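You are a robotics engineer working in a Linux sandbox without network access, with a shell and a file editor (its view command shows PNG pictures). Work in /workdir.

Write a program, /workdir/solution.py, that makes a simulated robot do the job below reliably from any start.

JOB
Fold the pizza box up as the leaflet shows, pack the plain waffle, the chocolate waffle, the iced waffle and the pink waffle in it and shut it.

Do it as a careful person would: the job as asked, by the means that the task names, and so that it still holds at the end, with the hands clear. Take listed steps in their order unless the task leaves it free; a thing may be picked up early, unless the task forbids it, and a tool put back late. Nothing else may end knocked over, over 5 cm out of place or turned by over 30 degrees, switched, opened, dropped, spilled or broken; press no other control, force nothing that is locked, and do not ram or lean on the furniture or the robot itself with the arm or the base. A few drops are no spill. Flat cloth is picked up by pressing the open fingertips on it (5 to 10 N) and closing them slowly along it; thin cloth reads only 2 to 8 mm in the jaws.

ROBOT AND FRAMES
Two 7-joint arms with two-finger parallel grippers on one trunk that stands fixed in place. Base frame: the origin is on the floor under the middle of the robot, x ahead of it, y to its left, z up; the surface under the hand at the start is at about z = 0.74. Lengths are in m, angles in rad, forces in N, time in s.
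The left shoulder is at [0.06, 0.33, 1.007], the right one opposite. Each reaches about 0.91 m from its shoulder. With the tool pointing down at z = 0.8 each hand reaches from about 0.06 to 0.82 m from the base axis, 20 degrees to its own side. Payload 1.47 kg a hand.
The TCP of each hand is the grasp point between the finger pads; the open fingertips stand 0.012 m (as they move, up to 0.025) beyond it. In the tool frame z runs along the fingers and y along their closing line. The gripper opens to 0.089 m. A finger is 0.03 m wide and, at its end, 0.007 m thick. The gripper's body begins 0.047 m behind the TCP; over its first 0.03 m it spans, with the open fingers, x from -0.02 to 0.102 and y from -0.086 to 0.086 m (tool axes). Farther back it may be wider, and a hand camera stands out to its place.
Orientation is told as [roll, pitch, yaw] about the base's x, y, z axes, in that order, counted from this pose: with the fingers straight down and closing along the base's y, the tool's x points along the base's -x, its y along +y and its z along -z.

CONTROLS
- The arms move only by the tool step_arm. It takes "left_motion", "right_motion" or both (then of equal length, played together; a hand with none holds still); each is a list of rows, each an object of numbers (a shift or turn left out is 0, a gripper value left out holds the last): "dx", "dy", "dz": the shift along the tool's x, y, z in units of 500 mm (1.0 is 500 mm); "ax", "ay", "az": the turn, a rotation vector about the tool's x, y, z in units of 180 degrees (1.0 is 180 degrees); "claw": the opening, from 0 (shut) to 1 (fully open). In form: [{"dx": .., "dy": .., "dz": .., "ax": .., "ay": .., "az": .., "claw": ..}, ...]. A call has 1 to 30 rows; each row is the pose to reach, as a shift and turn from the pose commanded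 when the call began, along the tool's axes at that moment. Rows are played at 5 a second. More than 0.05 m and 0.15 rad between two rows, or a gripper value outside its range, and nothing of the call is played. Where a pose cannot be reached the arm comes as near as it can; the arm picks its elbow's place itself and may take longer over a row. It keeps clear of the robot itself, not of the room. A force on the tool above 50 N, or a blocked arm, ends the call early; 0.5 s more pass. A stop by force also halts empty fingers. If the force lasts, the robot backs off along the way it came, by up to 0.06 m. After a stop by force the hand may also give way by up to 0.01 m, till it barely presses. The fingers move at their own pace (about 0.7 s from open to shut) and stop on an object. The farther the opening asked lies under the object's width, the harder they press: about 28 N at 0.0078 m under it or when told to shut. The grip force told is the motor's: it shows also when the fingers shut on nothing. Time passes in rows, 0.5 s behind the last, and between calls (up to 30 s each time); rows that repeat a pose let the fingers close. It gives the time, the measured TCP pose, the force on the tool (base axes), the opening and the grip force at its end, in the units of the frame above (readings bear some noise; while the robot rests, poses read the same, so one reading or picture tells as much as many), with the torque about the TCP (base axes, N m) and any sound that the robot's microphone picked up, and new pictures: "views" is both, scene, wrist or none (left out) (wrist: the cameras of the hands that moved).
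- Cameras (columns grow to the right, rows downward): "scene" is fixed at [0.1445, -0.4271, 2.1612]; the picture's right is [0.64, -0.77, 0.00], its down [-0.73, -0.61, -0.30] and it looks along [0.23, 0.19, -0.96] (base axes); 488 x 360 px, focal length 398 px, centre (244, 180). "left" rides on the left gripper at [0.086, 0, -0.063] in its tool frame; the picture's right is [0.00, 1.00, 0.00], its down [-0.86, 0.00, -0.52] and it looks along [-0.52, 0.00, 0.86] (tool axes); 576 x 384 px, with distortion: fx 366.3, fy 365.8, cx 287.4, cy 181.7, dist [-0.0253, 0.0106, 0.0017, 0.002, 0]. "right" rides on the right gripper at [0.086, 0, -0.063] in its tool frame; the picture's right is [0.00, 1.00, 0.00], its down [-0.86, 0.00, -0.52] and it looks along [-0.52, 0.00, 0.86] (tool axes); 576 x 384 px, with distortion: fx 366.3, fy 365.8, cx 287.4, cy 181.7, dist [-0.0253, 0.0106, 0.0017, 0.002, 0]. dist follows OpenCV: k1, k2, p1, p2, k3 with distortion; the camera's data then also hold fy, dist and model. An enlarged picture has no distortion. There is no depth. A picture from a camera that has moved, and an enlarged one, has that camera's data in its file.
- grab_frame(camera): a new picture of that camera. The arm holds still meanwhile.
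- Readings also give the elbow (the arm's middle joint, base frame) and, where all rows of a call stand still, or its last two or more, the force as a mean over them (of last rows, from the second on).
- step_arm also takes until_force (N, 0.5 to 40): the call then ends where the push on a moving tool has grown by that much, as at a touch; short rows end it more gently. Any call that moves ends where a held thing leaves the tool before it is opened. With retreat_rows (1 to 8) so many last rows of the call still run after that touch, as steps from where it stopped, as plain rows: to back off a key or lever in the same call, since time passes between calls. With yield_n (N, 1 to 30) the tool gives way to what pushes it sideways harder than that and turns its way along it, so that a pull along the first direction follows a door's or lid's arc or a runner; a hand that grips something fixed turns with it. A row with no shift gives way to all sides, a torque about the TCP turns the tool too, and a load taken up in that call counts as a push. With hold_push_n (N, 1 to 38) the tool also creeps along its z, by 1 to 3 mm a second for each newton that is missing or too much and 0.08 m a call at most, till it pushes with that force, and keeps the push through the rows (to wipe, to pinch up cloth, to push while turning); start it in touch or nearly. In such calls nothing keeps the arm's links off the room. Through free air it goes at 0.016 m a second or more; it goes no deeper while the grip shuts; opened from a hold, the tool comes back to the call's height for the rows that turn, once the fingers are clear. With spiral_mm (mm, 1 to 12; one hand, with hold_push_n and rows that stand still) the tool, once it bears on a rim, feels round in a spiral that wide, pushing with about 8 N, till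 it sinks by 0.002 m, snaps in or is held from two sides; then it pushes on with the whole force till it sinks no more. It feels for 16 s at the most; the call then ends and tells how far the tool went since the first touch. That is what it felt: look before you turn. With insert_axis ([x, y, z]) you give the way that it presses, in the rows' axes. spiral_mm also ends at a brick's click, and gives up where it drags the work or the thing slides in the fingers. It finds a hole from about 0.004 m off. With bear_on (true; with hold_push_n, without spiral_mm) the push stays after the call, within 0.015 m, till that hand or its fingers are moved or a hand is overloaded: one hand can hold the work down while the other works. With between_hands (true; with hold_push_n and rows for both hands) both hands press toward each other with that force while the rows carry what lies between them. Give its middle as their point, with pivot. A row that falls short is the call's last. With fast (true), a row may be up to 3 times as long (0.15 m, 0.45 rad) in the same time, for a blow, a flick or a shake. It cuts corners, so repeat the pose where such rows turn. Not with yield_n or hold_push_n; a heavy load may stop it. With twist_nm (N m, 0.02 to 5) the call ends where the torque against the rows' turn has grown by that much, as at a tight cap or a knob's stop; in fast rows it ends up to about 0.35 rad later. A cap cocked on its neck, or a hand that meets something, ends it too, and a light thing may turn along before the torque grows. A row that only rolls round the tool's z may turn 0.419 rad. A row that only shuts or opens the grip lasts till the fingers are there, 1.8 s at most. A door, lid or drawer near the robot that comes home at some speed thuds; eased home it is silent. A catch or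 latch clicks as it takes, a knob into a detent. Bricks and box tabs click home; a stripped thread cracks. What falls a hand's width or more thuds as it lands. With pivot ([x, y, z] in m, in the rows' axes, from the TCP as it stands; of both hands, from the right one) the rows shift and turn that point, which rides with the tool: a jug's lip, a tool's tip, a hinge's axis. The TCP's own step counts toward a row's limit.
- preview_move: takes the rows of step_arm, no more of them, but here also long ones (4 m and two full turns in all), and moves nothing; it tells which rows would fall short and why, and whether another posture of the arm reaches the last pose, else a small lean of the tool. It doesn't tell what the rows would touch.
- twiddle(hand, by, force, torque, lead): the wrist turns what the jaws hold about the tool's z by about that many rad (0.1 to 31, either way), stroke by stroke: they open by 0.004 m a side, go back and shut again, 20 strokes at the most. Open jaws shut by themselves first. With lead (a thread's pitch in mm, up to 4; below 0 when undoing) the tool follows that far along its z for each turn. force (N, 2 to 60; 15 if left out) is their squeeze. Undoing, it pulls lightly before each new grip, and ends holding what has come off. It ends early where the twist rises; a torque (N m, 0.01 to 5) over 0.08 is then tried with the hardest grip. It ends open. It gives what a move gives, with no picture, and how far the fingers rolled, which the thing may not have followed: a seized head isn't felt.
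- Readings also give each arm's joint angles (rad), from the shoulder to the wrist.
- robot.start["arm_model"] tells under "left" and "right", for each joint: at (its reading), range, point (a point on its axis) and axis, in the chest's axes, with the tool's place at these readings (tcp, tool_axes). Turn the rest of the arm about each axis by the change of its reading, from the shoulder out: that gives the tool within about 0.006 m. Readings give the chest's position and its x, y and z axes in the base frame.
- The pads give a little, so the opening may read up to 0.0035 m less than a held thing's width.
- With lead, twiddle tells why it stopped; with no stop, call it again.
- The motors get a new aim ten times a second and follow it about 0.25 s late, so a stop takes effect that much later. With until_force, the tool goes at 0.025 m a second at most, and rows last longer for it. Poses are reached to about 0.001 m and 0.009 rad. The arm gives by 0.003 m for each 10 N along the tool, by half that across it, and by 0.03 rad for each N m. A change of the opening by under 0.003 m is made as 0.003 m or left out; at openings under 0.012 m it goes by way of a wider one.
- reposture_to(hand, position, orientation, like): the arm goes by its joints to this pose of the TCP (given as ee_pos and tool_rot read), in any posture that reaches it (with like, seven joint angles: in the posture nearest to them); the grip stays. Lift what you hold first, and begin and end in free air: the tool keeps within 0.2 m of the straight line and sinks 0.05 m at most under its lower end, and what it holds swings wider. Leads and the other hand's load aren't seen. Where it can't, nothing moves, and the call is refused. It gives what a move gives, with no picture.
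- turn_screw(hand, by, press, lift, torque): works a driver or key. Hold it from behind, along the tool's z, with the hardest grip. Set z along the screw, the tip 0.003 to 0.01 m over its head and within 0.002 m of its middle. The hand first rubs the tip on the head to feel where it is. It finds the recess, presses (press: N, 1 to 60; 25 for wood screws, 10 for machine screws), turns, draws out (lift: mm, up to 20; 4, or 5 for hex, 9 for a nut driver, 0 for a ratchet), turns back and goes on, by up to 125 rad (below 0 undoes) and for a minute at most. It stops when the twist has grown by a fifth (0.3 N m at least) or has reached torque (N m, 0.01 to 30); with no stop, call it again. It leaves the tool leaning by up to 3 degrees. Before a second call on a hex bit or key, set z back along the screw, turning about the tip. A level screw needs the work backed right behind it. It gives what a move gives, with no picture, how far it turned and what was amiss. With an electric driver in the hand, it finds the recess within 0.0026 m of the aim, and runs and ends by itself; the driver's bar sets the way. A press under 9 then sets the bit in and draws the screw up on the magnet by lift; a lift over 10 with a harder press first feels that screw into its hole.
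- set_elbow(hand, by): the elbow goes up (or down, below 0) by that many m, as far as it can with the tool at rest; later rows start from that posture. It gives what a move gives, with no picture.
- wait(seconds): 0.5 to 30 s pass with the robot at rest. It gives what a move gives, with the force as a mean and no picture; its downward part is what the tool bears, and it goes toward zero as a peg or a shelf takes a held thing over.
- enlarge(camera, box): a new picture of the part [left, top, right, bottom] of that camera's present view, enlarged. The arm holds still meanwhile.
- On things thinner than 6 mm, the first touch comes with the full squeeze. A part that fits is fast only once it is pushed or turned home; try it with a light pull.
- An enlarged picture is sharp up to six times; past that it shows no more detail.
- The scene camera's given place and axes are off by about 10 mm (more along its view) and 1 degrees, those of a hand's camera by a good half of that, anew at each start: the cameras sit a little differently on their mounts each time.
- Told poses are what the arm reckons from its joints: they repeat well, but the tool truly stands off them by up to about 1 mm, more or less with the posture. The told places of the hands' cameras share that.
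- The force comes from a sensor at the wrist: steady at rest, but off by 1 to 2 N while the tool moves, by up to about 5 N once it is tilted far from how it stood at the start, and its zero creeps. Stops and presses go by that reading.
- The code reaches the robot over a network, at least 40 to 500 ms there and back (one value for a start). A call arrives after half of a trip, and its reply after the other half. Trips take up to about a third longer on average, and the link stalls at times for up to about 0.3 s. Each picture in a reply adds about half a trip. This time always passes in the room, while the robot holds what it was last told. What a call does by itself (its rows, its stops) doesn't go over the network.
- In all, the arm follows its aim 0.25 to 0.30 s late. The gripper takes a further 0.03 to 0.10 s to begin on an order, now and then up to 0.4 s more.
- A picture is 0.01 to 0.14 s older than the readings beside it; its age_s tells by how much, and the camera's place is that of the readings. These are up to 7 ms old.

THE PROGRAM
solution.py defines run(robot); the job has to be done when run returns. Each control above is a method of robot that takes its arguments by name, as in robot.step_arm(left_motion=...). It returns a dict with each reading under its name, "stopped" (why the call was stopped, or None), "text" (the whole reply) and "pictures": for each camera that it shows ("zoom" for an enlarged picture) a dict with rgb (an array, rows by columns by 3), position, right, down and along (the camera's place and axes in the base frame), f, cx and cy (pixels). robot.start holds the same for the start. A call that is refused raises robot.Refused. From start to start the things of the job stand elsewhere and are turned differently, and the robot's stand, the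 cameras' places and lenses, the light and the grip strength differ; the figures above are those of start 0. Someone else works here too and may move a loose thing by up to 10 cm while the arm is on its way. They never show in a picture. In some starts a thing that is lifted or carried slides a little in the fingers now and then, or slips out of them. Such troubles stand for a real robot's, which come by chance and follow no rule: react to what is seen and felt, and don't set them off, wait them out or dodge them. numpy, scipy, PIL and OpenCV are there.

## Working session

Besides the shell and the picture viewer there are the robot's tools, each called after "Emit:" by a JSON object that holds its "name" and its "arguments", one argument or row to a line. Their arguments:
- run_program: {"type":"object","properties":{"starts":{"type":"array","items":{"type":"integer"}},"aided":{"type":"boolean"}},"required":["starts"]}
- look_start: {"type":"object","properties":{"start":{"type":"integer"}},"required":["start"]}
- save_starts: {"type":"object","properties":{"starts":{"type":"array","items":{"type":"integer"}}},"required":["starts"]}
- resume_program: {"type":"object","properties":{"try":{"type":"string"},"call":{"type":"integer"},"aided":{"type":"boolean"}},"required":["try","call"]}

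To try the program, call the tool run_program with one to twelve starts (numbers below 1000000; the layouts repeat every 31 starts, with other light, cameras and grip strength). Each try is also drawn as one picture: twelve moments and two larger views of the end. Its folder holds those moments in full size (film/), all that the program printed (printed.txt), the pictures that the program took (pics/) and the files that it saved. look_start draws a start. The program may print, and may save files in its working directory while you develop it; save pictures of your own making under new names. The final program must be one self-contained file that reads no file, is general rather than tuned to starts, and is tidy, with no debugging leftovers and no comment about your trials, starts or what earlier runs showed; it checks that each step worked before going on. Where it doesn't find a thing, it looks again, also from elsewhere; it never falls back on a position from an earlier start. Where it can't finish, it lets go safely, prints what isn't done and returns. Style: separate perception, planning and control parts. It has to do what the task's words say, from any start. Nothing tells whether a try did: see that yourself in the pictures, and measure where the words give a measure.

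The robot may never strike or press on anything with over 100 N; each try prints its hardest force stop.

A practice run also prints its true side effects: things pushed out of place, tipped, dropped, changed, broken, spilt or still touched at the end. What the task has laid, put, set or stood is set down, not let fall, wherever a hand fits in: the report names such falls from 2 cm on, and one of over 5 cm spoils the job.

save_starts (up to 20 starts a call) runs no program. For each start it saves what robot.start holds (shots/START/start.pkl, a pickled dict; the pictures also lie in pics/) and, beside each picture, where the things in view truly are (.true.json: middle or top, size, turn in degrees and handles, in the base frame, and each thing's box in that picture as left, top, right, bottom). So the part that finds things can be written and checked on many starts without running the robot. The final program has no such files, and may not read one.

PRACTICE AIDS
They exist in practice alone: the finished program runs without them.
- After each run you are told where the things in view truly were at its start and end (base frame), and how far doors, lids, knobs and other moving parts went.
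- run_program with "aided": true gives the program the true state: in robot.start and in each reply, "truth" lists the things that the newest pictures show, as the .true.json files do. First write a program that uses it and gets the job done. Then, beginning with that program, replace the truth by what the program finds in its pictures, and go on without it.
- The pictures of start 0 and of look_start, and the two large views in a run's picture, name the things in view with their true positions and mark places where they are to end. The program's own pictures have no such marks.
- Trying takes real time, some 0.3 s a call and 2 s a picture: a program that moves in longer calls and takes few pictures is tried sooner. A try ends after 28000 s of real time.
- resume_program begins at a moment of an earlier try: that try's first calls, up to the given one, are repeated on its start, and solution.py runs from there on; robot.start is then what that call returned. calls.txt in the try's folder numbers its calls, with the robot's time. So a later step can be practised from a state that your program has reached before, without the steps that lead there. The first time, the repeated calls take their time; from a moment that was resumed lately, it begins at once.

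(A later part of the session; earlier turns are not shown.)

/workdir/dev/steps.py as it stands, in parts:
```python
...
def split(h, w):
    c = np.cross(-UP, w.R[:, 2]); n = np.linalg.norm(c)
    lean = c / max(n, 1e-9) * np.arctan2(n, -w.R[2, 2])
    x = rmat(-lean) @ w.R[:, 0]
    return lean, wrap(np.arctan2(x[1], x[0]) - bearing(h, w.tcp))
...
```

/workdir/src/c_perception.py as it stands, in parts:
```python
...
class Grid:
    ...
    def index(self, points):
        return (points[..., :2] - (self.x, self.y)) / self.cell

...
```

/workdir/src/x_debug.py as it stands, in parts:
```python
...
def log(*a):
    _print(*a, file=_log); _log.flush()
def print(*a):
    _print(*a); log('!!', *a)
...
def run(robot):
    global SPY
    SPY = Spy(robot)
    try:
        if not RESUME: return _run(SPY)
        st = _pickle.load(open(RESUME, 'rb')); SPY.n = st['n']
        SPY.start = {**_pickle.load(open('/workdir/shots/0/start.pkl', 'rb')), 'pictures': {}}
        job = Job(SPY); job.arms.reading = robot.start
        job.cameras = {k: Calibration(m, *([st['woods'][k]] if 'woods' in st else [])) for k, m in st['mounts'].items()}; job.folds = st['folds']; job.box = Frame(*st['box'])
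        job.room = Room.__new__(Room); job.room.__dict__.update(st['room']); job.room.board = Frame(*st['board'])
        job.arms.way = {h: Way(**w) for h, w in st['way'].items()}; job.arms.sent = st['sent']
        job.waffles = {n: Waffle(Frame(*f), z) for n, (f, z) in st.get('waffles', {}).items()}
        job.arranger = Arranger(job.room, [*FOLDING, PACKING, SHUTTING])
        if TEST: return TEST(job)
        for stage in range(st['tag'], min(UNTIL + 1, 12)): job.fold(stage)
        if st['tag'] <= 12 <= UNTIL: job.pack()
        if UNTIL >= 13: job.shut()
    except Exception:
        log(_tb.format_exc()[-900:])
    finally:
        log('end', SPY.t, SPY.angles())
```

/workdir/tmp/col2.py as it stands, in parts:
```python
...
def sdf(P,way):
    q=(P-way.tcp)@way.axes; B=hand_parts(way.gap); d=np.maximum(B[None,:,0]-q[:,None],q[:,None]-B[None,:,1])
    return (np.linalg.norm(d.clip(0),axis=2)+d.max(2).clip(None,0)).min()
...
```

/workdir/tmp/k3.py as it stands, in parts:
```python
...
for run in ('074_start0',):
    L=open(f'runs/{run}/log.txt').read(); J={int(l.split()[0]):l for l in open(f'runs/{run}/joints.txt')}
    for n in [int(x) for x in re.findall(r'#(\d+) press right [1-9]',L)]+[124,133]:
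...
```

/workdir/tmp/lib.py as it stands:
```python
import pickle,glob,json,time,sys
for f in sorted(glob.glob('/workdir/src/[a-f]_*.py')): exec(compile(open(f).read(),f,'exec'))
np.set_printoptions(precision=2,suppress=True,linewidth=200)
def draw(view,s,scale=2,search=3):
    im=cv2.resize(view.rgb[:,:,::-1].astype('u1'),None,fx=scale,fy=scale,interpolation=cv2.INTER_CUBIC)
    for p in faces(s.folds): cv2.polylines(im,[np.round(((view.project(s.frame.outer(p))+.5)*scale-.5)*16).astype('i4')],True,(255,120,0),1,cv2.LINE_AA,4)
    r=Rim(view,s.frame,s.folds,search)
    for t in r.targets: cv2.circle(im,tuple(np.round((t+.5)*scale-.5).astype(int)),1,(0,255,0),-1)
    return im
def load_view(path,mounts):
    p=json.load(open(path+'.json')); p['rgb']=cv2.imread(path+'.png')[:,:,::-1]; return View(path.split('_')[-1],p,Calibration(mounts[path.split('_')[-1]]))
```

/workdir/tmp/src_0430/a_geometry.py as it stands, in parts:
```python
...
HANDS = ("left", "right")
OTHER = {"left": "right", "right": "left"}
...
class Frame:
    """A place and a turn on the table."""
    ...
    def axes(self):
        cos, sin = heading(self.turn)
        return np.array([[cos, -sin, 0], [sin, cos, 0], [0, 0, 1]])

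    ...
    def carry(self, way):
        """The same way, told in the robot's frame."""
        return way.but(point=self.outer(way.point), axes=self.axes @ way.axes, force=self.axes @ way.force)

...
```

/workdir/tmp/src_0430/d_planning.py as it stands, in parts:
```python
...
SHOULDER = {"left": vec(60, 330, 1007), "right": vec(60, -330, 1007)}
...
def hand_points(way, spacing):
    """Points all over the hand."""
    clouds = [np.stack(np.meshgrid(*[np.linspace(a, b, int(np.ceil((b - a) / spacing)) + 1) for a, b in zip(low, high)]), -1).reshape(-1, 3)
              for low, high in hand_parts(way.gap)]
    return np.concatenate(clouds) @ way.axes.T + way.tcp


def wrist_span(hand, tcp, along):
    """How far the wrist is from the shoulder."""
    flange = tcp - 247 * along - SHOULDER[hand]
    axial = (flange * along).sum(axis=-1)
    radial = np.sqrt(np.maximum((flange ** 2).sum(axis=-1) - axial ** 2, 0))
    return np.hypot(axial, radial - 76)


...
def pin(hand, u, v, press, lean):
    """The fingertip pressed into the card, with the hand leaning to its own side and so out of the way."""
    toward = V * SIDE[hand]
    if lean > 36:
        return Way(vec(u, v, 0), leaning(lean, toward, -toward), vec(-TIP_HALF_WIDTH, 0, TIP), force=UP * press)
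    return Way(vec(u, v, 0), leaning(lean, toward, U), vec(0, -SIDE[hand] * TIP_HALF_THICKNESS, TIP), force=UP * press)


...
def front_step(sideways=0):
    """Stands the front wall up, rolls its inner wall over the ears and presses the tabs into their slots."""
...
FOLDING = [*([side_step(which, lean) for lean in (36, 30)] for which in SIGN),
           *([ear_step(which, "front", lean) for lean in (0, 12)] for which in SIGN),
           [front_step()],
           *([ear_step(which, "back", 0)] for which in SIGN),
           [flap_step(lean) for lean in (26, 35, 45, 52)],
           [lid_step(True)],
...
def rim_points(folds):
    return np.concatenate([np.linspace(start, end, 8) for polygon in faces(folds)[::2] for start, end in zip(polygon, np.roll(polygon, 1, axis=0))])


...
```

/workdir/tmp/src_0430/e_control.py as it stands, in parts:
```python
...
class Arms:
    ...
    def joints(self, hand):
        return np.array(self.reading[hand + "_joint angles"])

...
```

```bash
cd /workdir && cat src/f_job.py; cat b.sh mk.sh last.sh tmp/ed.py
```

```text
# ============================================================================= job

class Job:
    """Folds, packs and shuts the box, looking before and after every step."""
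    ATTEMPTS = 5
    BRACE = 0.65
    HOVER = 70.0
    CARRY = 58.0
    SHUT, AJAR = 3.5, 35.0

    def __init__(self, robot):
        self.arms = Arms(robot)
        self.cameras = {camera: Calibration() for camera in (*HANDS, "scene")}
        self.start_views = [View(camera, picture, self.cameras[camera]) for camera, picture in robot.start["pictures"].items()]
        self.folds, self.waffles = {}, {}
        self.box = self.room = self.arranger = None
        self.holding = False

    # ---- looking

    def view(self, camera):
        return View(camera, self.arms.picture(camera), self.cameras[camera])

    def travel(self, **goals):
        self.arms.travel(goals, max(polygon[:, 2].max() for polygon in faces(self.folds)) + 60)

    def survey(self):
        """Finds the blank, calibrates the cameras on it and maps the table."""
        views = self.start_views
        for hand in ("right", "left"):
            self.arms.jump(hand, resting(hand))
        views.append(self.view("scene"))
        for left, right in (((420, 150), (420, -420)), ((720, 150), (720, -330)), ((600, 330), (560, -680))):
            self.travel(left=viewing(vec(480, 200, TABLE_Z + 520), vec(*left, TABLE_Z), U),
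                        right=viewing(vec(480, -380, TABLE_Z + 520), vec(*right, TABLE_Z), U))
            views += [self.view(hand) for hand in HANDS]
        views.append(self.view("scene"))
        self.travel(**{hand: resting(hand) for hand in HANDS})
        middle = search_box(views[3:], {}, range(-48, 49, 4))[0].outer(vec(0, -30, 0))
        for hand in HANDS:
            bearing = angle_of(middle - SHOULDER[hand])
            for roll, height in ((-70, 400), (0, 280), (70, 400)):
                with suppress(Trouble):
                    self.travel(**{hand: watching(hand, middle, vec(*heading(bearing + roll), 0), height)})
                views.append(self.view(hand))
            self.travel(**{hand: resting(hand)})
        views.append(self.view("scene"))
        sighting = fit_box(views, search_box(views[-7:], {}, range(-48, 49, 4))[0], {}, (), tuple(self.cameras), (16, 10, 5, 3, 2))
        if sighting.agreement < 0.4:
            raise Trouble("the blank wasn't found")
        self.box, self.room = sighting.frame, Room(views, sighting)
        self.arranger = Arranger(self.room, [*FOLDING, PACKING, SHUTTING])

    def locate(self, views):
        """Fits the box anew, and searches the table for it if it isn't where it was."""
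        sighting = fit_box(views, self.box, self.folds, tuple(self.folds))
        if sighting.agreement < 0.35:
            found = search_box(views + [self.view("scene")], self.folds, self.box.turn + np.arange(-48, 49, 4))[0]
            sighting = max(sighting, fit_box(views, found, self.folds, tuple(self.folds)), key=lambda seen: seen.agreement)
        if sighting.agreement < 0.2:
            raise Trouble("the box isn't to be seen")
        moved = self.box.apart(sighting.frame)[0]
        self.set_box(sighting.frame)
        return moved

    def set_box(self, frame):
        """Notes the box's new place; what lies in it has gone along."""
        self.waffles.update({name: Waffle(frame.place(waffle.frame.within(self.box)), CARD)
                             for name, waffle in self.waffles.items() if waffle.floor == CARD})
        self.box = frame

    def overlooking(self, hand, v):
        """The hand's camera over the box, on its own side of `v`."""
        return watching(hand, self.box.outer(vec(-10, v + SIDE[hand] * 60, 0)), self.box.axes @ U, aside=self.box.axes @ V * SIDE[hand] * 80)

    # ---- placing and folding the box

    def press(self, hand, grip):
        """Comes down from hovering, feeling for anything in the way, and presses."""
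        if self.arms.move({hand: [grip.lifted(7)]}, 10, until_force=4):
            raise Trouble("something is in the way of the hand")
        self.arms.move({hand: [grip.lifted(2), grip]}, 4)

    def release(self, *hands):
        self.arms.move({hand: [self.arms.way[hand].lifted(1), self.arms.way[hand].lifted(7)] for hand in hands}, 5)
        self.arms.move({hand: [self.arms.way[hand].lifted(self.HOVER)] for hand in hands}, 30)

    def slide(self, hold, frames):
        """Slides the box through the frames with the right hand."""
        ways, gap = [frame.carry(hold) for frame in frames], max(hold.gap, 36.0)
        friction = -0.3 * hold.force[2] * unit(ways[-1].point - ways[0].point + UP * 5) * (1, 1, 0)
        self.travel(left=resting("left"), right=ways[0].lifted(self.HOVER).but(gap=gap))
        self.press("right", ways[0].but(gap=gap))
        self.arms.move({"right": ways[:1]}, rest=2)
        self.arms.move({"right": [way.but(force=way.force + friction) for way in ways[1:]] + ways[-1:]}, 12)
        self.set_box(frames[-1])
        self.arms.move({"right": [ways[-1].but(gap=gap)]}, rest=1)
        self.release("right")
        self.travel(right=self.overlooking("right", 0))
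        self.locate([self.view("right")])

    def arrange(self, stage, leave=False):
        """Brings the box to where the coming steps have room; with `leave`, to another such place."""
        for attempt in range(self.ATTEMPTS):
            drag = self.arranger.drag(stage, self.box, self.folds, leave and not attempt)
            if not drag:
                return
            self.slide(*drag)

    def pin_down(self, step):
        """Brings the worker's camera over the box and has the other hand press the box on the table."""
        worker, holder = step.worker, OTHER[step.worker]
        self.travel(**{worker: self.overlooking(worker, step.grip.point[1]), holder: self.box.carry(step.grip).lifted(self.HOVER)})
        if self.locate([self.view(worker)]) > 12:
            raise Trouble("the box has been moved")
        grip = self.box.carry(step.grip)
        self.press(holder, grip)
        self.locate([self.view(worker)])
        return grip

    def play(self, step, grip=None):
        """Plays a step's strokes; a hand that holds the box braces against the other's push."""
        started = set()
        for stroke in step.strokes:
            ways = {hand: [self.box.carry(way) for way in own] for hand, own in stroke.ways.items()}
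            for hand in set(ways) - started:
                self.travel(**{hand: ways[hand][0]})
                started.add(hand)
            pushes = [way.force * (1, 1, 0) for own in ways.values() for way in own]
            if grip:
                ways[OTHER[step.worker]] = [grip.but(force=grip.force - self.BRACE * push) for push in pushes]
            self.arms.move(ways, stroke.step, push=3, rest=int(np.any(pushes)))
            if stroke.feels_push and self.arms.force(step.worker) @ unit(pushes[-1]) < 0.35 * np.linalg.norm(pushes[-1]):
                raise Trouble(f"the {step.name} has slipped off the finger")
            if stroke.feels_card and self.arms.measured(step.worker).gap < CARD / 3:
                raise Trouble("the flap isn't in the jaws")

    def took(self, step, views):
        """Tells whether the creases now stand as the step should leave them."""
        name, wanted = next(iter(step.result.items()))
        done = {**self.folds, **step.result}
        self.folds, before = done, self.folds
        self.locate(views)
        guesses = [{**done, name: angle} for angle in sorted(range(-45, 136, 5), key=lambda angle: abs(angle - wanted))]
        angle = likeliest(views, [Sighting(self.box, folds) for folds in guesses]).folds[name]
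        if step.name == "front wall" and "click" not in self.arms.heard or abs(angle - wanted) > 30:
            self.folds = before
            return False
        return True

    def fold(self, stage):
        for attempt in range(self.ATTEMPTS):
            try:
                self.arrange(stage, leave=attempt == 2)
                step = self.arranger.form(stage, self.box)
                grip = self.pin_down(step)
                self.arms.heard = ""
                self.folds = {**dict.fromkeys(step.result, 0), **self.folds}
                self.play(step, grip)
                self.release(OTHER[step.worker])
                self.travel(**{step.worker: self.overlooking(step.worker, step.grip.point[1])})
                if self.took(step, [self.view(step.worker)]):
                    return
            except Trouble as trouble:
                self.recover(trouble)
        raise Trouble(f"the {FOLDING[stage][0].name} won't fold")

    def let_go(self):
        """Takes the load off both hands, sets down what they hold, opens them and lifts them clear."""
        with suppress(Trouble):
            if self.holding:
                way = self.arms.way["left"]
                self.arms.move({"left": [way.lifted(TABLE_Z + 3 - way.point[2])]}, 4, until_force=2.5)
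        self.holding = False
        for hand in HANDS:
            way = self.arms.way[hand]
            opened = way.lifted(0 if way.gap else 12).but(gap=min(max(way.gap + 10, 30), FULL_GAP))
            with suppress(Trouble):
                if way.point[2] < TABLE_Z + 250:
                    self.arms.move({hand: [way.lifted(0), opened.but(gap=way.gap), opened, opened, opened, opened.lifted(self.HOVER)]}, 15)
        for hand in HANDS:
            try:
                self.travel(**{hand: resting(hand)})
            except Trouble:
                with suppress(Trouble, self.arms.robot.Refused):
                    self.arms.jump(hand, resting(hand))

    def recover(self, trouble):
        print(f"trying again: {trouble}")
        self.let_go()
        self.travel(right=self.overlooking("right", -30))
        self.locate([self.view("right")])

    # ---- packing and shutting

    def spot(self, name, view, near, reach, floor=None):
        return find_waffle(view, name, near, reach, self.box, floor)

    def find(self, names):
        """Looks for the waffles where they were last seen, then over the board, the box and the table around."""
        board, box = self.room.board.origin, self.box.origin
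        missing = list(names)
        last = [self.waffles[name].frame.origin for name in names[:1] if name in self.waffles]
        for point in last + [board, box, (board + box) / 2, board - U * 200, board + V * 150, board + U * 120, box + V * 200]:
            top = unit((point - SHOULDER["left"]) * (1, 1, 0))
            self.travel(left=watching("left", point - top * 30, top, 330, gap=FULL_GAP))
            view = self.view("left")
            seen = {name: self.spot(name, view, point, 220) for name in missing}
            self.waffles.update({name: waffle for name, waffle in seen.items() if waffle})
            missing = [name for name in missing if not seen[name]]
            if not missing:
                return
        raise Trouble(f"the {missing[0]} waffle isn't to be seen")

    def take(self, name, carry):
        """Grips the waffle softly and lifts it; gives the way in which it was gripped."""
        waffle = self.waffles[name]
        grip = grasp(waffle.floor, carry.lean, carry.flip, carry.endwise)
        opened = grip.but(gap=min(grip.gap + Packer.APPROACH, FULL_GAP))
        self.travel(left=waffle.frame.carry(opened).lifted(self.HOVER).but(gap=FULL_GAP))
        seen = self.spot(name, self.view("left"), waffle.frame.origin, 30, waffle.floor)
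        if not seen or seen.frame.apart(waffle.frame)[0] > 12 or abs(wrap(seen.frame.turn - waffle.frame.turn, 180)) > 12:
            raise Trouble(f"the {name} waffle has been moved")
        frame = replace(seen.frame, turn=waffle.frame.turn + wrap(seen.frame.turn - waffle.frame.turn, 180))
        self.arms.move({"left": [frame.carry(opened).lifted(28)]}, 20)
        if self.arms.move({"left": [frame.carry(opened)]}, 4, until_force=3):
            raise Trouble(f"a finger met something beside the {name} waffle")
        for squeeze in (5, 8.2):
            held = frame.carry(grip).but(gap=grip.gap - squeeze)
            self.arms.move({"left": [held]}, rest=2)
            if self.arms.squeeze("left") > 1.5:
                break
        self.holding = True
        self.arms.move({"left": [held.lifted(10), held.lifted(self.CARRY - waffle.floor)]}, 12)
        self.check_held(name)
        return held

    def check_held(self, name):
        if self.arms.squeeze("left") < 0.5:
            self.holding = False
            raise Trouble(f"the {name} waffle isn't in the fingers")

    def bring(self, name, carry, gap):
        """Carries the waffle over its goal; gives the way that sets it down there, however it sits in the fingers."""
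        goal = carry.goal
        for _ in range(self.ATTEMPTS):
            way = goal.frame.carry(grasp(goal.floor, carry.lean, -1, carry.endwise)).but(gap=gap)
            self.arms.travel({"left": way.lifted(self.CARRY - goal.floor)}, 0)
            self.check_held(name)
            slot = goal.frame.within(self.box)
            if self.locate([self.view("right")]) < 6 or goal.floor != CARD:
                break
            goal = Waffle(self.box.place(slot), CARD)
        held = self.spot(name, self.view("left"), goal.frame.origin, 30, self.CARRY)
        along = unit(way.axes[:, 0] * (1, 1, 0))
        return way.shifted(along * (along @ (goal.frame.origin - held.frame.origin))) if held else way

    def set_down(self, name, way, width):
        """Lowers the waffle till it is borne, and lets it go."""
        touched = self.arms.move({"left": [way.lifted(-1)]}, 4, until_force=2.5)
        self.check_held(name)
        if touched and self.arms.way["left"].about(way.tip).point[2] > way.point[2] + 14:
            self.arms.move({"left": [way.lifted(self.CARRY)]}, 10)
            return False
        opened = self.arms.way["left"].but(gap=min(width + Packer.RELEASE, FULL_GAP))
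        self.arms.move({"left": [opened]}, rest=2)
        self.holding = False
        self.arms.move({"left": [opened.lifted(25), opened.lifted(self.HOVER)]}, 10)
        return True

    def carry_over(self, name, carry):
        """Takes the waffle to the carry's goal, or back to where it was if something is in the way there."""
        width = WAFFLE_LENGTH if carry.endwise else WAFFLE_WIDTH
        held = self.take(name, carry)
        if not self.set_down(name, self.bring(name, carry, held.gap), width):
            self.arms.travel({"left": held.lifted(self.CARRY)}, 0)
            self.set_down(name, held, width)
            raise Trouble(f"the {name} waffle met something on its way down")
        self.waffles[name] = carry.goal

    def is_packed(self, name):
        corners = self.waffles[name].frame.outer(rectangle(WAFFLE_WIDTH, WAFFLE_LENGTH))
        return np.abs(self.box.inner(corners) - (0, -2, 0)).max() < 90

    def pack_next(self, waiting, turn):
        """Packs the first of the waiting waffles, or brings it to where it can be taken better."""
        self.arrange(len(FOLDING))
        self.travel(right=self.overlooking("right", -110))
        packer = Packer(self.room, self.box, self.waffles)
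        self.carry_over(waiting[0], packer.plan(waiting, turn)[1] or packer.relay(waiting[0]))

    def pack(self):
        self.arrange(len(FOLDING))
        self.travel(right=self.overlooking("right", -110))
        self.locate([self.view("right")])
        self.find(WAFFLES)
        turn = min((0, 90), key=lambda turn: Packer(self.room, self.box, self.waffles).plan(WAFFLES, turn)[0])
        for _ in range(self.ATTEMPTS * len(WAFFLES)):
            waiting = [name for name in WAFFLES if not self.is_packed(name)]
            if not waiting:
                return
            try:
                self.pack_next(waiting, turn)
                self.find(waiting[:1] + [name for name in WAFFLES if name not in waiting])
            except Trouble as trouble:
                self.recover(trouble)
                self.find(WAFFLES)
        raise Trouble("not all the waffles are packed")

    def lid_opening(self):
        """How far the lid stands open, as seen from both hands."""
        self.travel(left=self.overlooking("left", 0), right=self.overlooking("right", -110))
        views = [self.view(hand) for hand in HANDS]
        sightings = [fit_box(views, self.box, {**self.folds, **state}, tuple(state)) for state in LID_STATES]
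        seen = likeliest(views, sightings)
        self.set_box(seen.frame)
        self.folds = seen.folds
        return 180 - seen.folds["back wall"] - seen.folds["lid"]

    def shut(self):
        stage = len(FOLDING) + 1
        self.arrange(stage)
        for _ in range(self.ATTEMPTS):
            try:
                opening = self.lid_opening()
                if opening < self.SHUT and self.folds["flap"] > 60:
                    return
                step = self.arranger.form(stage, self.box)
                if opening < self.AJAR:
                    step = replace(step, strokes=step.strokes[TUCKING_FROM:])
                self.travel(left=self.box.carry(step.strokes[0].ways["left"][0]))
                if self.locate([self.view("right")]) > 12:
                    raise Trouble("the box has been moved")
                self.play(step)
            except Trouble as trouble:
                print(f"trying again: {trouble}")
                self.let_go()
        raise Trouble("the lid won't shut")


def run(robot):
    job = Job(robot)
    try:
        job.survey()
        for stage in range(len(FOLDING)):
            job.fold(stage)
        job.pack()
        job.shut()
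    except Trouble as trouble:
        print(f"not done: {trouble}")
    job.let_go()
#!/bin/bash
# usage: b.sh [python statements appended]
cd /workdir; cat src/[a-f]_*.py src/x_debug.py > solution.py; for a in "$@"; do echo "$a" >> solution.py; done; python3 -m py_compile solution.py
#!/bin/bash
cd /workdir; cat "$@" > solution.py; python3 -m py_compile solution.py
#!/bin/bash
cd /workdir; R=$(ls -d runs/* | tail -1); echo $R $(date +%T); cut -c1-${1:-300} $R/log.txt; tail -5 $R/printed.txt | cut -c1-300
def edit(path,*pairs):
    s=open(path).read()
    for a,b in pairs:
        assert s.count(a)==1,(path,s.count(a),a[:60]); s=s.replace(a,b)
    open(path,'w').write(s)
def between(path,a,b,new):
    s=open(path).read(); i=s.index(a); j=s.index(b,i) if b else len(s); open(path,'w').write(s[:i]+new+s[j:])
C,D,E,F,X=('/workdir/src/'+n+'.py' for n in ('c_perception','d_planning','e_control','f_job','x_debug'))
```

```bash
cd /workdir && cat tmp/res2.py tmp/bias.py; ls runs | tail -32 | tr '\n' ' '; grep -h " press " runs/074_*/log.txt | cut -c1-60 | awk '{printf "%s; ", $0} END {print ""}' | cut -c1-3500; grep -h "!!" runs/074_*/log.txt | cut -c1-150
```

```text
exec(open('tmp/lib.py').read())
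import collections,re
R=collections.defaultdict(list)
for run in sys.argv[1:]:
    st=pickle.load(open(f'runs/{run}/state_0.pkl','rb')); mounts=st['mounts']; f0=Frame(*st['box'])
    e=[float(x) for x in re.search(r'err \[(.*)\]',open(f'runs/{run}/log.txt').read())[1].split()]; T=Frame(*(f0.origin-f0.axes@vec(e[0],e[1],0))[:2],f0.turn-e[2])
    P=[p[:-4] for p in sorted(glob.glob(f'runs/{run}/pics/*.png'))]; n=[i for i,p in enumerate(P) if 'scene' in p][3]
    Vs=[load_view(p,mounts) for p in P[:n+1]]
    s=fit_box(Vs,f0,{},(),tuple(mounts),(5,3,2)); fr=s.frame
    print(run,T.inner(fr.origin)[:2],round(s.agreement,3),{k:np.round(v,1).tolist() for k,v in mounts.items() if k!='scene'},[T.inner(fit_box([load_view(p,mounts)],fr,{}).frame.origin)[:2] for p in P[n+1:n+3]])
    for v in Vs:
        r=Rim(v,fr,{},3)
        if not len(r.flat) or v.camera=='scene': continue
        m=r.misses(fr,placements({}),None)
        J=np.column_stack([((v.project(fr.outer(r.flat+d))-v.project(fr.outer(r.flat)))*r.normals).sum(1) for d in (U,V)])
        s=np.linalg.norm(J,axis=1); d=np.round(np.degrees(np.arctan2(J[:,1],J[:,0]))/45).astype(int)%8
        for n,k,e,z in zip(r.names,d,-m/s,r.flat[:,2]):
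            if k%2==0: R[n.replace('near ','').replace('far ',''),('u','+v','u','-v')[k//2],int(z)].append(e)
for k in sorted(R):
    if len(R[k])>25: print(k,len(R[k]),round(float(np.median(R[k])),2),round(float(np.std(R[k])),2))
import re,glob,sys,numpy as np,collections
np.set_printoptions(precision=1,suppress=True)
D=collections.defaultdict(list)
for f in sum((glob.glob(f'runs/{p}*/log.txt') for p in sys.argv[1:]),[]):
    st=-1; pin=False
    for l in open(f):
        m=re.match(r'== (\d+)',l)
        if m: st=int(m[1])
        m=re.search(r'fit (\S+) .*agr ([\d.]+) err \[([^\]]*)\]',l)
        if m and (pin or st<0 or st>11): D[st,m[1]].append([*map(float,m[3].split()),float(m[2])])
        pin=' press ' in l and ' 0 [' not in l
for k in sorted(D): a=np.array(D[k]); print(k,len(a),a.mean(0),a[:,:3].std(0),np.abs(a[:,:3]).max(0))
066_start9 067_start0 067_start21 067_start6 067_start9 068_start0 068_start21 068_start6 068_start9 069_start21 070_start6 071_start6 072_start6 073_start21 074_start0 074_start21 074_start27 074_start5 074_start6 074_start9 075_start126 075_start162 075_start196 075_start229 075_start264 075_start296 075_start330 075_start362 075_start395 075_start427 075_start461 075_start495   #33 press right 20 [-0.3 -0.  19.2];   #45 press left 28 [-1.1  1.1 27.6];   #62 press right 0 [-0.   0.1 -0.2];   #73 press left 28 [-1.4  1.3 31.2];   #92 press right 22 [-4.7 -1.1 30.7];   #108 press right 22 [-6.2 -4.6 39.1];   #141 press right 0 [0.  0.3 0.2];   #152 press right 33 [-3.1 -1.1 39. ];   #174 press right 0 [-0.1 -0.   0.5];   #185 press left 22 [-0.2  1.3 23.8];   #198 press left 22 [ 1.5  0.2 22.7];   #211 press left 25 [ 0.6  0.3 24.6];   #228 press left 18 [ 1.   1.9 20.2];   #245 press left 27 [ 0.2  0.8 27.3];   #262 press right 0 [0.5 0.1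 0.8];   #273 press left 27 [ 0.1 -0.2 27.9];   #291 press left 18 [ 0.2  2.  20.5];   #35 press left 28 [-2.4 -1.1 29.5];   #53 press left 28 [-1.5  0.1 30.1];   #72 press right 22 [ 0.8  0.1 22.3];   #88 press right 22 [-1.4 -1.2 23.4];   #104 press right 33 [-0.5 -0.6 32.8];   #126 press right 33 [-1.2 -0.6 32.6];   #144 press right 0 [-0.1 -0.1  0.2];   #155 press right 33 [-1.2 -1.2 34.1];   #175 press right 33 [-0.1  0.9 31. ];   #195 press right 33 [-0.7  0.8 31.8];   #33 press right 20 [-1.7  0.4 20.1];   #44 press left 28 [ 1.7 -1.  27.5];   #61 press right 0 [-0.2 -0.4  0.2];   #72 press left 28 [-0.2 -0.7 27.1];   #90 press right 22 [-1.8 -0.2 22. ];   #105 press right 22 [-1.5 -0.6 21.5];   #117 press right 0 [-0.6 -0.3 -0.1];   #35 press left 28 [-0.6  1.8 26.6];   #52 press right 0 [0.  0.  0.3];   #63 press left 28 [-0.2 -0.2 26.5];   #81 press right 22 [-0.2 -1.1 21.7];   #96 press right 0 [0.  0.3 0.1];   #107 press right 22 [ 0.9  0.5 19.6];   #122 press right 0 [-0.1 -0.1  0.1];   #133 press right 33 [-0.6 -1.6 30. ];   #156 press left 22 [ 0.   1.7 21. ];   #169 press left 22 [-0.7  1.4 20.6];   #182 press left 25 [-0.8  1.2 24.6];   #199 press left 18 [-1.1  1.3 16.7];   #215 press left 27 [-2.1  2.5 25.9];   #233 press left 27 [-0.7  2.  25.6];   #250 press right 0 [-0.3 -0.1  0.1];   #261 press left 27 [ 0.1  0.7 24.3];   #279 press left 27 [-0.5  0.3 24.7];   #298 press left 27 [ 0.3  0.9 24.8];   #34 press right 20 [-0.6 -0.7 17.7];   #46 press left 28 [ 0.8  1.2 26.7];   #64 press left 28 [-0.   0.3 27.6];   #82 press right 22 [-0.9  0.3 19.7];   #97 press right 0 [-0.   0.1  0.2];   #108 press right 22 [-0.5 -0.2 21. ];   #124 press right 33 [ 0.5 -0.7 29.9];   #143 press right 33 [-0.2  1.1 30.9];   #166 press left 22 [ 0.8  1.1 21.9];   #179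 press left 22 [ 1.3  1.9 22.4];   #192 press right 0 [0.  0.2 0.1];   #203 press left 25 [-1.4  0.9 26.6];   #220 press left 18 [ 0.8 -0.7 18. ];   #235 press right 0 [-0.5  0.3  0.1];   #246 press left 27 [-3.4  2.5 29.9];   #260 press left 27 [-5.3  3.7 32.3];   #273 press right 0 [-0.3 -0.1  0.1];   #34 press left 28 [-1.   1.3 29.5];   #53 press left 28 [-2.7  2.8 30.9];   #70 press right 20 [-1.8 -0.2 20.3];   #82 press left 28 [-1.1  1.4 28.8];   #100 press left 28 [-0.9  1.3 28.8];   #118 press right 22 [-0.2 -0.3 20.7];   #133 press right 0 [-0.3  0.  -0.1];   #144 press right 22 [-0.7 -1.  21.3];   #160 press right 33 [-1.1 -0.9 32.4];   #183 press left 22 [-1.1  0.9 22.5];   #196 press left 22 [-1.2  0.1 22.5];   #209 press left 25 [-1.3  0.  25.2];   #226 press left 18 [-0.6 -0.3 18. ];   #242 press left 27 [-1.8  0.6 28.2];   #260 press left 27 [-0.4 -1.5 26.9];   #278 press left 18 [-1.   0.1 19. ]; 
!! trying again: a move fell short: stopped in row 8 (right hand): the force on the tool passed its limit at 50 N (the readings are from after the sto
!! trying again: a move fell short: stopped in row 8 (right hand): the force on the tool passed its limit at 62 N (the readings are from after the sto
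!! not done: the chocolate waffle isn't to be seen
!! trying again: a move fell short: stopped in row 12 (right hand): the force on the tool passed its limit at 50 N (the readings are from after the st
!! trying again: the front wall has slipped off the finger
!! trying again: the front wall has slipped off the finger
!! trying again: the front wall has slipped off the finger
!! trying again: the front wall has slipped off the finger
!! not done: the front wall won't fold
!! trying again: a move fell short: out of reach
!! trying again: a move fell short: out of reach
!! trying again: a move fell short: out of reach
!! trying again: a move fell short: out of reach
!! trying again: a move fell short: out of reach
!! not done: the near front ear won't fold
!! not done: the near wing won't fold
!! trying again: the front wall has slipped off the finger
!! trying again: a move fell short: stopped in row 13 (left hand): the arm was blocked; the commanded pose is now the measured one
!! trying again: a move fell short: stopped in row 13 (left hand): the arm was blocked; the commanded pose is now the measured one
!! trying again: a move fell short: stopped in row 7 (left hand): the arm was blocked; the commanded pose is now the measured one
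!! trying again: a move fell short: stopped in row 7 (left hand): the arm was blocked; the commanded pose is now the measured one
!! trying again: a move fell short: stopped in row 7 (left hand): the arm was blocked; the commanded pose is now the measured one
!! not done: the near wing won't fold
!! not done: the lid won't shut
```

```bash
cd /workdir && cat > tmp/pr.py <<'EOF'
exec(open('tmp/lib.py').read())
import re
st0=pickle.load(open('shots/0/start.pkl','rb'))
for run in sorted(glob.glob('runs/074_*')):
    J={int(l.split()[0]):l for l in open(run+'/joints.txt')}
    for l in open(run+'/log.txt'):
        m=re.match(r'  #(\d+) press (\w+) (\d+) \[(.*)\]',l)
        if m and int(m[3])>0:
            n=int(m[1]); h=1+(m[2]=='right')
            a,b=[J[k].split('|')[h] for k in (n-1,n)]
            za,zb=[eval(x[:x.index(']')+1])[2] for x in (a,b)]
            print(run[-8:],n,m[2][0],m[3],m[4].split()[-1],'dz',za-zb,end=' ; ')
    print()
EOF
python3 tmp/pr.py | cut -c1-900; cat tmp/lib.py; sed -n 1,40p runs/074_start9/calls.txt | cut -c1-200 | tail -5
```

```text
4_start0 33 r 20 19.2 dz 9 ; 4_start0 45 l 28 27.6 dz 7 ; 4_start0 73 l 28 31.2 dz 6 ; 4_start0 92 r 22 30.7 dz 8 ; 4_start0 108 r 22 39.1 dz 8 ; 4_start0 152 r 33 39. dz 8 ; 4_start0 185 l 22 23.8 dz 7 ; 4_start0 198 l 22 22.7 dz 7 ; 4_start0 211 l 25 24.6 dz 7 ; 4_start0 228 l 18 20.2 dz 7 ; 4_start0 245 l 27 27.3 dz 8 ; 4_start0 273 l 27 27.9 dz 7 ; 4_start0 291 l 18 20.5 dz 6 ; 
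_start21 35 l 28 29.5 dz 7 ; _start21 53 l 28 30.1 dz 7 ; _start21 72 r 22 22.3 dz 7 ; _start21 88 r 22 23.4 dz 7 ; _start21 104 r 33 32.8 dz 8 ; _start21 126 r 33 32.6 dz 7 ; _start21 155 r 33 34.1 dz 7 ; _start21 175 r 33 31. dz 7 ; _start21 195 r 33 31.8 dz 8 ; 
_start27 33 r 20 20.1 dz 8 ; _start27 44 l 28 27.5 dz 7 ; _start27 72 l 28 27.1 dz 7 ; _start27 90 r 22 22. dz 7 ; _start27 105 r 22 21.5 dz 7 ; 
4_start5 35 l 28 26.6 dz 8 ; 4_start5 63 l 28 26.5 dz 8 ; 4_start5 81 r 22 21.7 dz 7 ; 4_start5 107 r 22 19.6 dz 7 ; 4_start5 133 r 33 30. dz 8 ; 4_start5 156 l 22 21. dz 7 ; 4_start5 169 l 22 20.6 dz 7 ; 4_start5 182 l 25 24.6 dz 8 ; 4_start5 199 l 18 16.7 dz 7 ; 4_start5 215 l 27 25.9 dz 8 ; 4_start5 233 l 27 25.6 dz 8 ; 4_start5 261 l 27 24.3 dz 8 ; 4_start5 279 l 27 24.7 dz 8 ; 4_start5 298 l 27 24.8 dz 8 ; 
4_start6 34 r 20 17.7 dz 9 ; 4_start6 46 l 28 26.7 dz 7 ; 4_start6 64 l 28 27.6 dz 8 ; 4_start6 82 r 22 19.7 dz 7 ; 4_start6 108 r 22 21. dz 7 ; 4_start6 124 r 33 29.9 dz 7 ; 4_start6 143 r 33 30.9 dz 8 ; 4_start6 166 l 22 21.9 dz 7 ; 4_start6 179 l 22 22.4 dz 8 ; 4_start6 203 l 25 26.6 dz 6 ; 4_start6 220 l 18 18. dz 6 ; 4_start6 246 l 27 29.9 dz 6 ; 4_start6 260 l 27 32.3 dz 5 ; 
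4_start9 34 l 28 29.5 dz 7 ; 4_start9 53 l 28 30.9 dz 7 ; 4_start9 70 r 20 20.3 dz 8 ; 4_start9 82 l 28 28.8 dz 7 ; 4_start9 100 l 28 28.8 dz 8 ; 4_start9 118 r 22 20.7 dz 7 ; 4_start9 144 r 22 21.3 dz 7 ; 4_start9 160 r 33 32.4 dz 8 ; 4_start9 183 l 22 22.5 dz 8 ; 4_start9 196 l 22 22.5 dz 7 ; 4_start9 209 l 25 25.2 dz 8 ; 4_start9 226 l 18 18. dz 8 ; 4_start9 242 l 27 28.2 dz 8 ; 4_start9 260 l 27 26.9 dz 8 ; 4_start9 278 l 18 19. dz 7 ; 
import pickle,glob,json,time,sys
for f in sorted(glob.glob('/workdir/src/[a-f]_*.py')): exec(compile(open(f).read(),f,'exec'))
np.set_printoptions(precision=2,suppress=True,linewidth=200)
def draw(view,s,scale=2,search=3):
    im=cv2.resize(view.rgb[:,:,::-1].astype('u1'),None,fx=scale,fy=scale,interpolation=cv2.INTER_CUBIC)
    for p in faces(s.folds): cv2.polylines(im,[np.round(((view.project(s.frame.outer(p))+.5)*scale-.5)*16).astype('i4')],True,(255,120,0),1,cv2.LINE_AA,4)
    r=Rim(view,s.frame,s.folds,search)
    for t in r.targets: cv2.circle(im,tuple(np.round((t+.5)*scale-.5).astype(int)),1,(0,255,0),-1)
    return im
def load_view(path,mounts):
    p=json.load(open(path+'.json')); p['rgb']=cv2.imread(path+'.png')[:,:,::-1]; return View(path.split('_')[-1],p,Calibration(mounts[path.split('_')[-1]]))
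36 66.7 s step_arm
37 68.1 s step_arm
38 71.3 s step_arm
39 75.3 s step_arm
40 77.5 s step_arm
```

```bash
cd /workdir && awk '/^== 4/,/^== 5/' runs/074_start21/log.txt | cut -c1-170 | head -40; awk '/^== 4/,/^== 5/' runs/074_start5/log.txt | grep -E "^    #|note" | cut -c1-170; cat tmp/col2.py tmp/plan2.py
```

```text
== 4 call 100 t=229 fB=-40 nB=-40
  #102 fit left [ 504.3 -111.6    0.6] agr 0.69 err [ 0.3  0.4 -0.4]
  #104 press right 33 [-0.5 -0.6 32.8]
  #105 fit left [ 504.4 -111.7    0.6] agr 0.73 err [ 0.4  0.2 -0.4]
  play front wall form 0 margin [32.]
    #108 [ 0. 18.  2.] [ 1. 16.  2.] [ -1. -13.  34.] [-0.4 -0.3  0.4] fB=-40 nB=-40
    #109 [ 0. 14. 13.] [ 1. 10. 12.] [ -0. -10.  33.] [-0.4 -0.3  0.4] fB=-40 nB=-40 WT=15 IW=50
    #111 [-0.  2. -2.] [-0.  2. -1.] [-0. -2. 33.] [-0.4 -0.3  0.4] fB=-40 nB=-40 FW=27 WT=13 IW=39
    #112 [-0.  3.  2.] [0. 1. 2.] [ 0. -3. 33.] [-0.4 -0.3  0.4] fB=-40 nB=-40 WT=13 IW=41
    #113 [-0.  9. 20.] [-0.  6. 18.] [-0. -6. 33.] [-0.4 -0.3  0.4] fF=98 nF=98 fB=-40 nB=-40 WT=26 IW=45
    #114 [-0.  0. 13.] [-0. -1.  8.] [-1. -0. 33.] [-0.4 -0.3  0.4] fB=-40 nB=-40 IW=39
    #115 [-0. -6.  1.] [-1. -3.  3.] [-1.  4. 33.] [-0.4 -0.3  0.4] fB=-40 nB=-40 WT=96 IW=62
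   #116 note: stopped in row 12 (right hand): the force on the tool passed its limit at 50 N (the readings are from after the stop); the commanded pose is now the measure
!! trying again: a move fell short: stopped in row 12 (right hand): the force on the tool passed its limit at 50 N (the readings are from after the stop); the commanded p
  #122 fit right [ 505.  -109.4    0.6] agr 0.64 err [ 1.  -0.4 -0.4]
  #124 fit left [ 504.8 -107.4    0.7] agr 0.48 err [ 0.8  1.6 -0.3]
  #126 press right 33 [-1.2 -0.6 32.6]
  #127 fit left [ 504.7 -106.4    0.7] agr 0.52 err [ 0.8  2.6 -0.3]
  play front wall form 0 margin [24.6]
    #130 [ 0. 18.  2.] [-0. -0.  0.] [ -2. -12.  34.] [-0.8 -1.6  0.3] fB=-40 nB=-40 WT=80 IW=99
    #131 [ 0. 14. 13.] [ 0. -0.  0.] [-1. -9. 34.] [-0.8 -1.6  0.3] fB=-40 nB=-40 WT=80 IW=99
   #132 note: heard: click, click
    #133 [ 0.  3. -2.] [-0.  0.  0.] [-1. -1. 33.] [ 0.2 -1.7  0.3] fB=-40 nB=-40 WT=80 IW=99
    #134 [0. 3. 2.] [0. 0. 0.] [-1. -1. 33.] [ 0.2 -1.7  0.3] fB=-40 nB=-40 WT=80 IW=99
    #135 [-0.  9. 20.] [-0. -0.  0.] [-1. -5. 33.] [ 0.2 -1.7  0.3] fB=-40 nB=-40 WT=80 IW=99
!! trying again: the front wall has slipped off the finger
  #141 fit right [ 505.  -108.6    0.6] agr 0.63 err [-0.  -0.6 -0.4]
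  slide [ 505.  -108.6    0.6] [ 489. -140.   -0.] pinch
  #144 press right 0 [-0.1 -0.1  0.2]
  #151 fit right [ 489.7 -139.    -0.1] agr 0.66 err [ 0.7  0.  -0.1]
  #153 fit left [ 489.5 -138.3    0.1] agr 0.47 err [0.5 0.7 0.1]
  #155 press right 33 [-1.2 -1.2 34.1]
  #156 fit left [ 489.3 -138.     0.1] agr 0.54 err [0.3 1.  0.1]
  play front wall form 0 margin [36.]
    #159 [ 0. 18.  2.] [ 0. -0.  0.] [ -0. -11.  33.] [-0.3 -1.  -0.1] fB=-40 nB=-40 WT=80 IW=99
    #160 [-0. 14. 13.] [0. 1. 0.] [-2. -9. 34.] [-0.3  0.  -0.1] fB=-40 nB=-40 WT=80 IW=99
    #162 [-0.  2. -2.] [-0.  0. -0.] [ 0. -0. 33.] [-0.3  0.  -0.1] fB=-40 nB=-40 WT=80 IW=99
    #163 [-0.  3.  2.] [ 0.  0. -0.] [-2. -1. 34.] [-0.3  0.  -0.1] fB=-40 nB=-40 WT=80 IW=99
    #164 [ 0.  9. 20.] [-0.  0.  0.] [ 1. -4. 33.] [-0.3  0.  -0.1] fB=-40 nB=-40 WT=80 IW=99
!! trying again: the front wall has slipped off the finger
    #137 [ 0. 18.  2.] [ 1. 16.  0.] [ -1. -13.  33.] [ 0.9 -1.  -0.2] fB=-40 nB=-39
    #138 [ 0. 14. 13.] [-0. 11. 12.] [  0. -10.  31.] [ 0.9 -1.  -0.2] fB=-40 nB=-39 WT=15 IW=50
    #140 [-0.  2. -2.] [-1.  2. -2.] [-1. -3. 31.] [ 0.9 -1.  -0.2] fB=-40 nB=-39 FW=27 WT=13 IW=38
    #141 [0. 3. 2.] [-0.  1.  2.] [-0. -3. 30.] [ 0.9 -1.  -0.2] fB=-40 nB=-39 WT=13 IW=40
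    #142 [-0.  9. 20.] [-1.  7. 15.] [ 1. -6. 30.] [ 0.9 -1.  -0.2] fF=98 nF=99 fB=-40 nB=-39 WT=29 IW=45
    #143 [-0.  0. 13.] [-2. -0. 11.] [ 1.  1. 29.] [ 0.9 -1.  -0.2] fB=-40 nB=-39 WT=82 IW=40
    #144 [ 0. -6.  1.] [-1. -3.  4.] [ 0.  4. 31.] [ 0.9 -1.  -0.2] fB=-40 nB=-39 WT=97 IW=62
    #145 [ -0. -23.  -6.] [ -2. -18.  -0.] [ 1. 15. 29.] [ 0.9 -0.  -0.2] fB=-40 nB=-39 WT=73 IW=108
   #146 note: heard: click, click
    #147 [ 0.  0. 20.] [-1.  0. 17.] [ 1.  0. 29.] [ 0.9 -0.  -0.2] fB=-40 nB=-39
exec(open('tmp/lib.py').read())
def sdf(P,way):
    q=(P-way.tcp)@way.axes; B=hand_parts(way.gap); d=np.maximum(B[None,:,0]-q[:,None],q[:,None]-B[None,:,1])
    return (np.linalg.norm(d.clip(0),axis=2)+d.max(2).clip(None,0)).min()
folds={}
for forms in FOLDING+[SHUTTING]:
    t=''
    for st in forms:
        cur={OTHER[st.worker]:st.grip} if st.grip else {}; best=(1e9,)
        for i,s in enumerate(st.strokes):
            for k in range(max(map(len,s.ways.values()))):
                new={**cur,**{h:w[k] for h,w in s.ways.items()}}
                if len(new)==2:
                    for sh in (.5,1):
                        a,b=[cur.get(h,new[h]).toward(new[h],sh) for h in HANDS]; best=min(best,(round(sdf(hand_points(a,14),b)),i,k))
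                cur=new
        c=''
        if st.grip:
            P=np.concatenate([rim_points(f) for f in (folds,{**folds,**st.result})]); c=round(sdf(P[P[:,2]>10],st.grip)) if (P[:,2]>10).any() else ''
        t+=f' | {best} card {c}'
    print(st.name,t); folds={**folds,**st.result}
exec(open('tmp/lib.py').read())
L=pickle.load(open('tmp/layouts.pkl','rb')); g=TABLE_GRID
def board_of(T):
    if 'waffle board' in T: b=T['waffle board']; return Frame(b['centre'][0]*1000,b['centre'][1]*1000,b['yaw'])
    c=np.mean([T[n+' waffle']['centre'] for n in WAFFLES],0); return Frame(c[0]*1000,c[1]*1000,T['plain waffle']['yaw']-3)
def room(i):
    l=L[i]; r=Room.__new__(Room); r.place_board(board_of(l['T']))
    lab,n=ndimage.label(l['things']&(r.from_board>24)); X=g.points()[...,0]
    k=max(range(1,n+1),key=lambda k:(lab==k).sum()*(X[lab==k].mean()>l['edge'][0]+350))
    r.from_stand=Room._distance(np.maximum.accumulate(lab==k,axis=0)); r.right_end=l['end'] if i not in (2,8,12,10,7,6,9) else min(l['end'],-700)
    P=g.points(); r.within_table=-Room._distance((P[...,0]>np.mean(l['edge'])-2)&(P[...,0]<np.mean(l['edge'])+700)&(P[...,1]>r.right_end)&(P[...,1]<300)); return r
for i in map(int,sys.argv[1:]):
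    t0=time.time(); r=room(i); A=Arranger(r,[*FOLDING,PACKING,SHUTTING]); t=f'{time.time()-t0:.0f}s'; f=Frame(*L[i]['box'])
    for s in range(14):
        w=A.drag(s,f,A.folds[s],False)
        if w:
            f=w[1][-1]; t+=f' ->({f.x:.0f},{f.y:.0f},{f.turn:.0f})'
        st=A.form(s,f); k=[x is st for x in A.stages[s]].index(True); m=A.margins(st,A.folds[s],Stands([f]))[0]; t+=f' {min(m,99):.0f}'+"'"*k
        if s==12: fp=f
    W={n:Waffle(Frame(w['centre'][0]*1000,w['centre'][1]*1000,w['yaw']),8) for n in WAFFLES for w in [L[i]['T'][n+' waffle']]}
    t0=time.time(); P=Packer(r,fp,W); pl=[P.plan(WAFFLES,k) for k in (0,90)]; t+=f' | {[round(float(p[0]),1) for p in pl]} {time.time()-t0:.0f}s'
    if min(p[0] for p in pl)>=20:
        for n in WAFFLES:
            try: c=P.relay(n); t+=f' {c.lean}{"L" if c.endwise else "W"}'
            except Trouble as e: t+=f' {e}'
    print(i,t,flush=True)
```

```bash
cd /workdir && cat > tmp/col3.py <<'EOF'
exec(open('tmp/col2.py').read().split('folds={}')[0])
st=front_step()
for v,lean in ((-75,32),(-60,32),(-55,32),(-55,36),(-45,32),(-45,36),(-35,36)):
    g=pin('right',0,v,30,lean); best=[]
    for i,s in enumerate(st.strokes):
        best.append(min(round(sdf(hand_points(w,10),g)) for w in s.ways['left']))
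    folds={'near side':90,'far side':90,'near front ear':90,'far front ear':90,'near back ear':-41,'far back ear':-41}
    P=rim_points(folds)
    print(v,lean,best,'card',round(sdf(P[P[:,2]>10],g)))
EOF
python3 tmp/col3.py
```

```text
-75 32 [178, 172, 156, 177, 181, 137, 127, 85, 4, 6, 19, 71, 72] card 26
-60 32 [163, 157, 142, 163, 166, 122, 114, 72, -7, -6, 4, 59, 59] card 22
-55 32 [158, 152, 137, 158, 161, 117, 109, 68, -10, -9, 0, 54, 55] card 22
-55 36 [164, 157, 142, 163, 167, 122, 115, 76, -6, -5, 5, 61, 61] card 18
-45 32 [148, 142, 128, 148, 152, 107, 99, 60, -14, -14, -7, 46, 46] card 20
-45 36 [154, 147, 133, 154, 157, 112, 105, 68, -12, -11, -4, 53, 53] card 16
-35 36 [144, 137, 124, 144, 147, 102, 95, 60, -16, -14, -9, 45, 45] card 17
```

```bash
cd /workdir && awk '/^== 2/,/^== 3/' runs/074_start27/log.txt | cut -c1-260 | head -24; cat > tmp/k4.py <<'EOF'
exec(open('tmp/lib.py').read())
import re
for run in sorted(glob.glob('runs/074_*')):
    out=[]
    for s in range(12):
        try: st=pickle.load(open(f'{run}/state_{s+1}.pkl','rb'))
        except: 
            try: st=pickle.load(open(f'{run}/state_{s}.pkl','rb'))
            except: break
        f=Frame(*st['box']); step=FOLDING[s][0]
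        ways={h:[w for k in step.strokes for w in k.ways.get(h,())] for h in HANDS}; ways[OTHER[step.worker]].append(step.grip)
        t=''
        for h in HANDS:
            W=[f.carry(w) for w in ways[h]]
            d=min(np.linalg.norm((w.tcp-247*w.axes[:,2]-SHOULDER[OTHER[h]])[:2]) for w in W); sp=min(wrist_span(h,w.tcp,w.axes[:,2]) for w in W)
            t+=f'{h[0]}{d:.0f}/{sp:.0f} '
        out.append(f'{s}:{t}')
    print(run,''.join(out))
EOF
python3 tmp/k4.py
```

```text
== 2 call 86 t=194 fF=-40 nF=-39 fB=-40 nB=-39
  #88 fit left [ 399.9 -280.8   27.6] agr 0.71 err [ 0.   0.2 -0.4]
  #90 press right 22 [-1.8 -0.2 22. ]
  #91 fit left [ 400.  -280.8   27.6] agr 0.74 err [ 0.1  0.2 -0.4]
  play near front ear form 0 margin [37.]
   #92 note: left hand out of reach, approached as far as the arm can: row 4 (row 4: the arm would meet the other arm; short by 0.04 m and 0.105 rad)
   #93 note: left hand out of reach, approached as far as the arm can: row 2 (row 2: the arm would meet the other arm; short by 0.034 m and 0.087 rad)
!! trying again: a move fell short: out of reach
   #97 jump
  #100 fit right [ 399.8 -280.6   27.7] agr 0.64 err [-0.   0.4 -0.3]
   #102 jump
  #103 fit left [ 399.9 -281.1   27.6] agr 0.70 err [-0.1 -0.1 -0.4]
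  #105 press right 22 [-1.5 -0.6 21.5]
  #106 fit left [ 399.9 -281.1   27.7] agr 0.76 err [-0.1 -0.  -0.3]
  play near front ear form 0 margin [37.]
   #107 note: left hand out of reach, approached as far as the arm can: row 4 (row 4: the arm would meet the other arm; short by 0.039 m and 0.105 rad)
   #108 note: left hand out of reach, approached as far as the arm can: row 2 (row 2: the arm would meet the other arm; short by 0.043 m and 0.105 rad)
!! trying again: a move fell short: out of reach
   #109 note: left hand out of reach, approached as far as the arm can: row 2 (row 2: the arm would meet the other arm; short by 0.012 m and 0.0 rad)
  #114 fit right [ 400.2 -280.9   27.7] agr 0.64 err [ 0.2 -0.  -0.3]
  slide [ 400.2 -280.9   27.7] [ 385. -320.   28.] pinch
  #117 press right 0 [-0.6 -0.3 -0.1]
  #124 fit right [ 384.3 -320.2   27.7] agr 0.69 err [-0.7  0.2 -0.3]
   #125 note: left hand out of reach, approached as far as the arm can: row 21 (row 21: the arm would meet the other arm; short by 0.025 m and 0.035 rad)
runs/074_start0 0:l615/573 r523/212 1:l511/416 r712/315 2:l324/340 r750/207 3:l459/508 r750/208 4:l405/413 r797/241 5:l500/327 r568/220 6:l500/327 r606/429 7:l450/551 r895/466 8:l500/327 r399/430 9:l426/516 r744/253 10:l401/488 r782/372 11:l515/325 r399/320 
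runs/074_start21 0:l613/435 r498/230 1:l613/435 r732/470 2:l418/363 r775/371 3:l587/527 r775/372 4:l514/386 r793/372 
runs/074_start27 0:l507/488 r620/193 1:l337/441 r696/370 2:l168/487 r891/374 
runs/074_start5 0:l692/554 r570/316 1:l745/607 r758/476 2:l571/436 r710/339 3:l668/533 r749/431 4:l598/424 r765/429 5:l650/478 r589/310 6:l650/478 r718/507 7:l530/616 r907/432 8:l651/477 r553/422 9:l523/575 r702/260 
runs/074_start6 0:l535/570 r664/218 1:l535/570 r874/474 2:l349/520 r939/413 3:l482/550 r929/472 4:l425/368 r950/486 5:l425/545 r799/298 6:l426/545 r821/461 7:l424/653 r935/333 8:l561/523 r600/317 9:l421/612 r727/153 
runs/074_start9 0:l569/543 r644/252 1:l569/543 r846/509 2:l384/496 r917/445 3:l653/495 r711/401 4:l579/386 r727/397 5:l636/437 r554/289 6:l637/438 r678/481 7:l504/577 r871/394 8:l637/436 r512/387 9:l500/536 r670/224 10:l522/554 r853/470 11:l635/436 r513/402 
```

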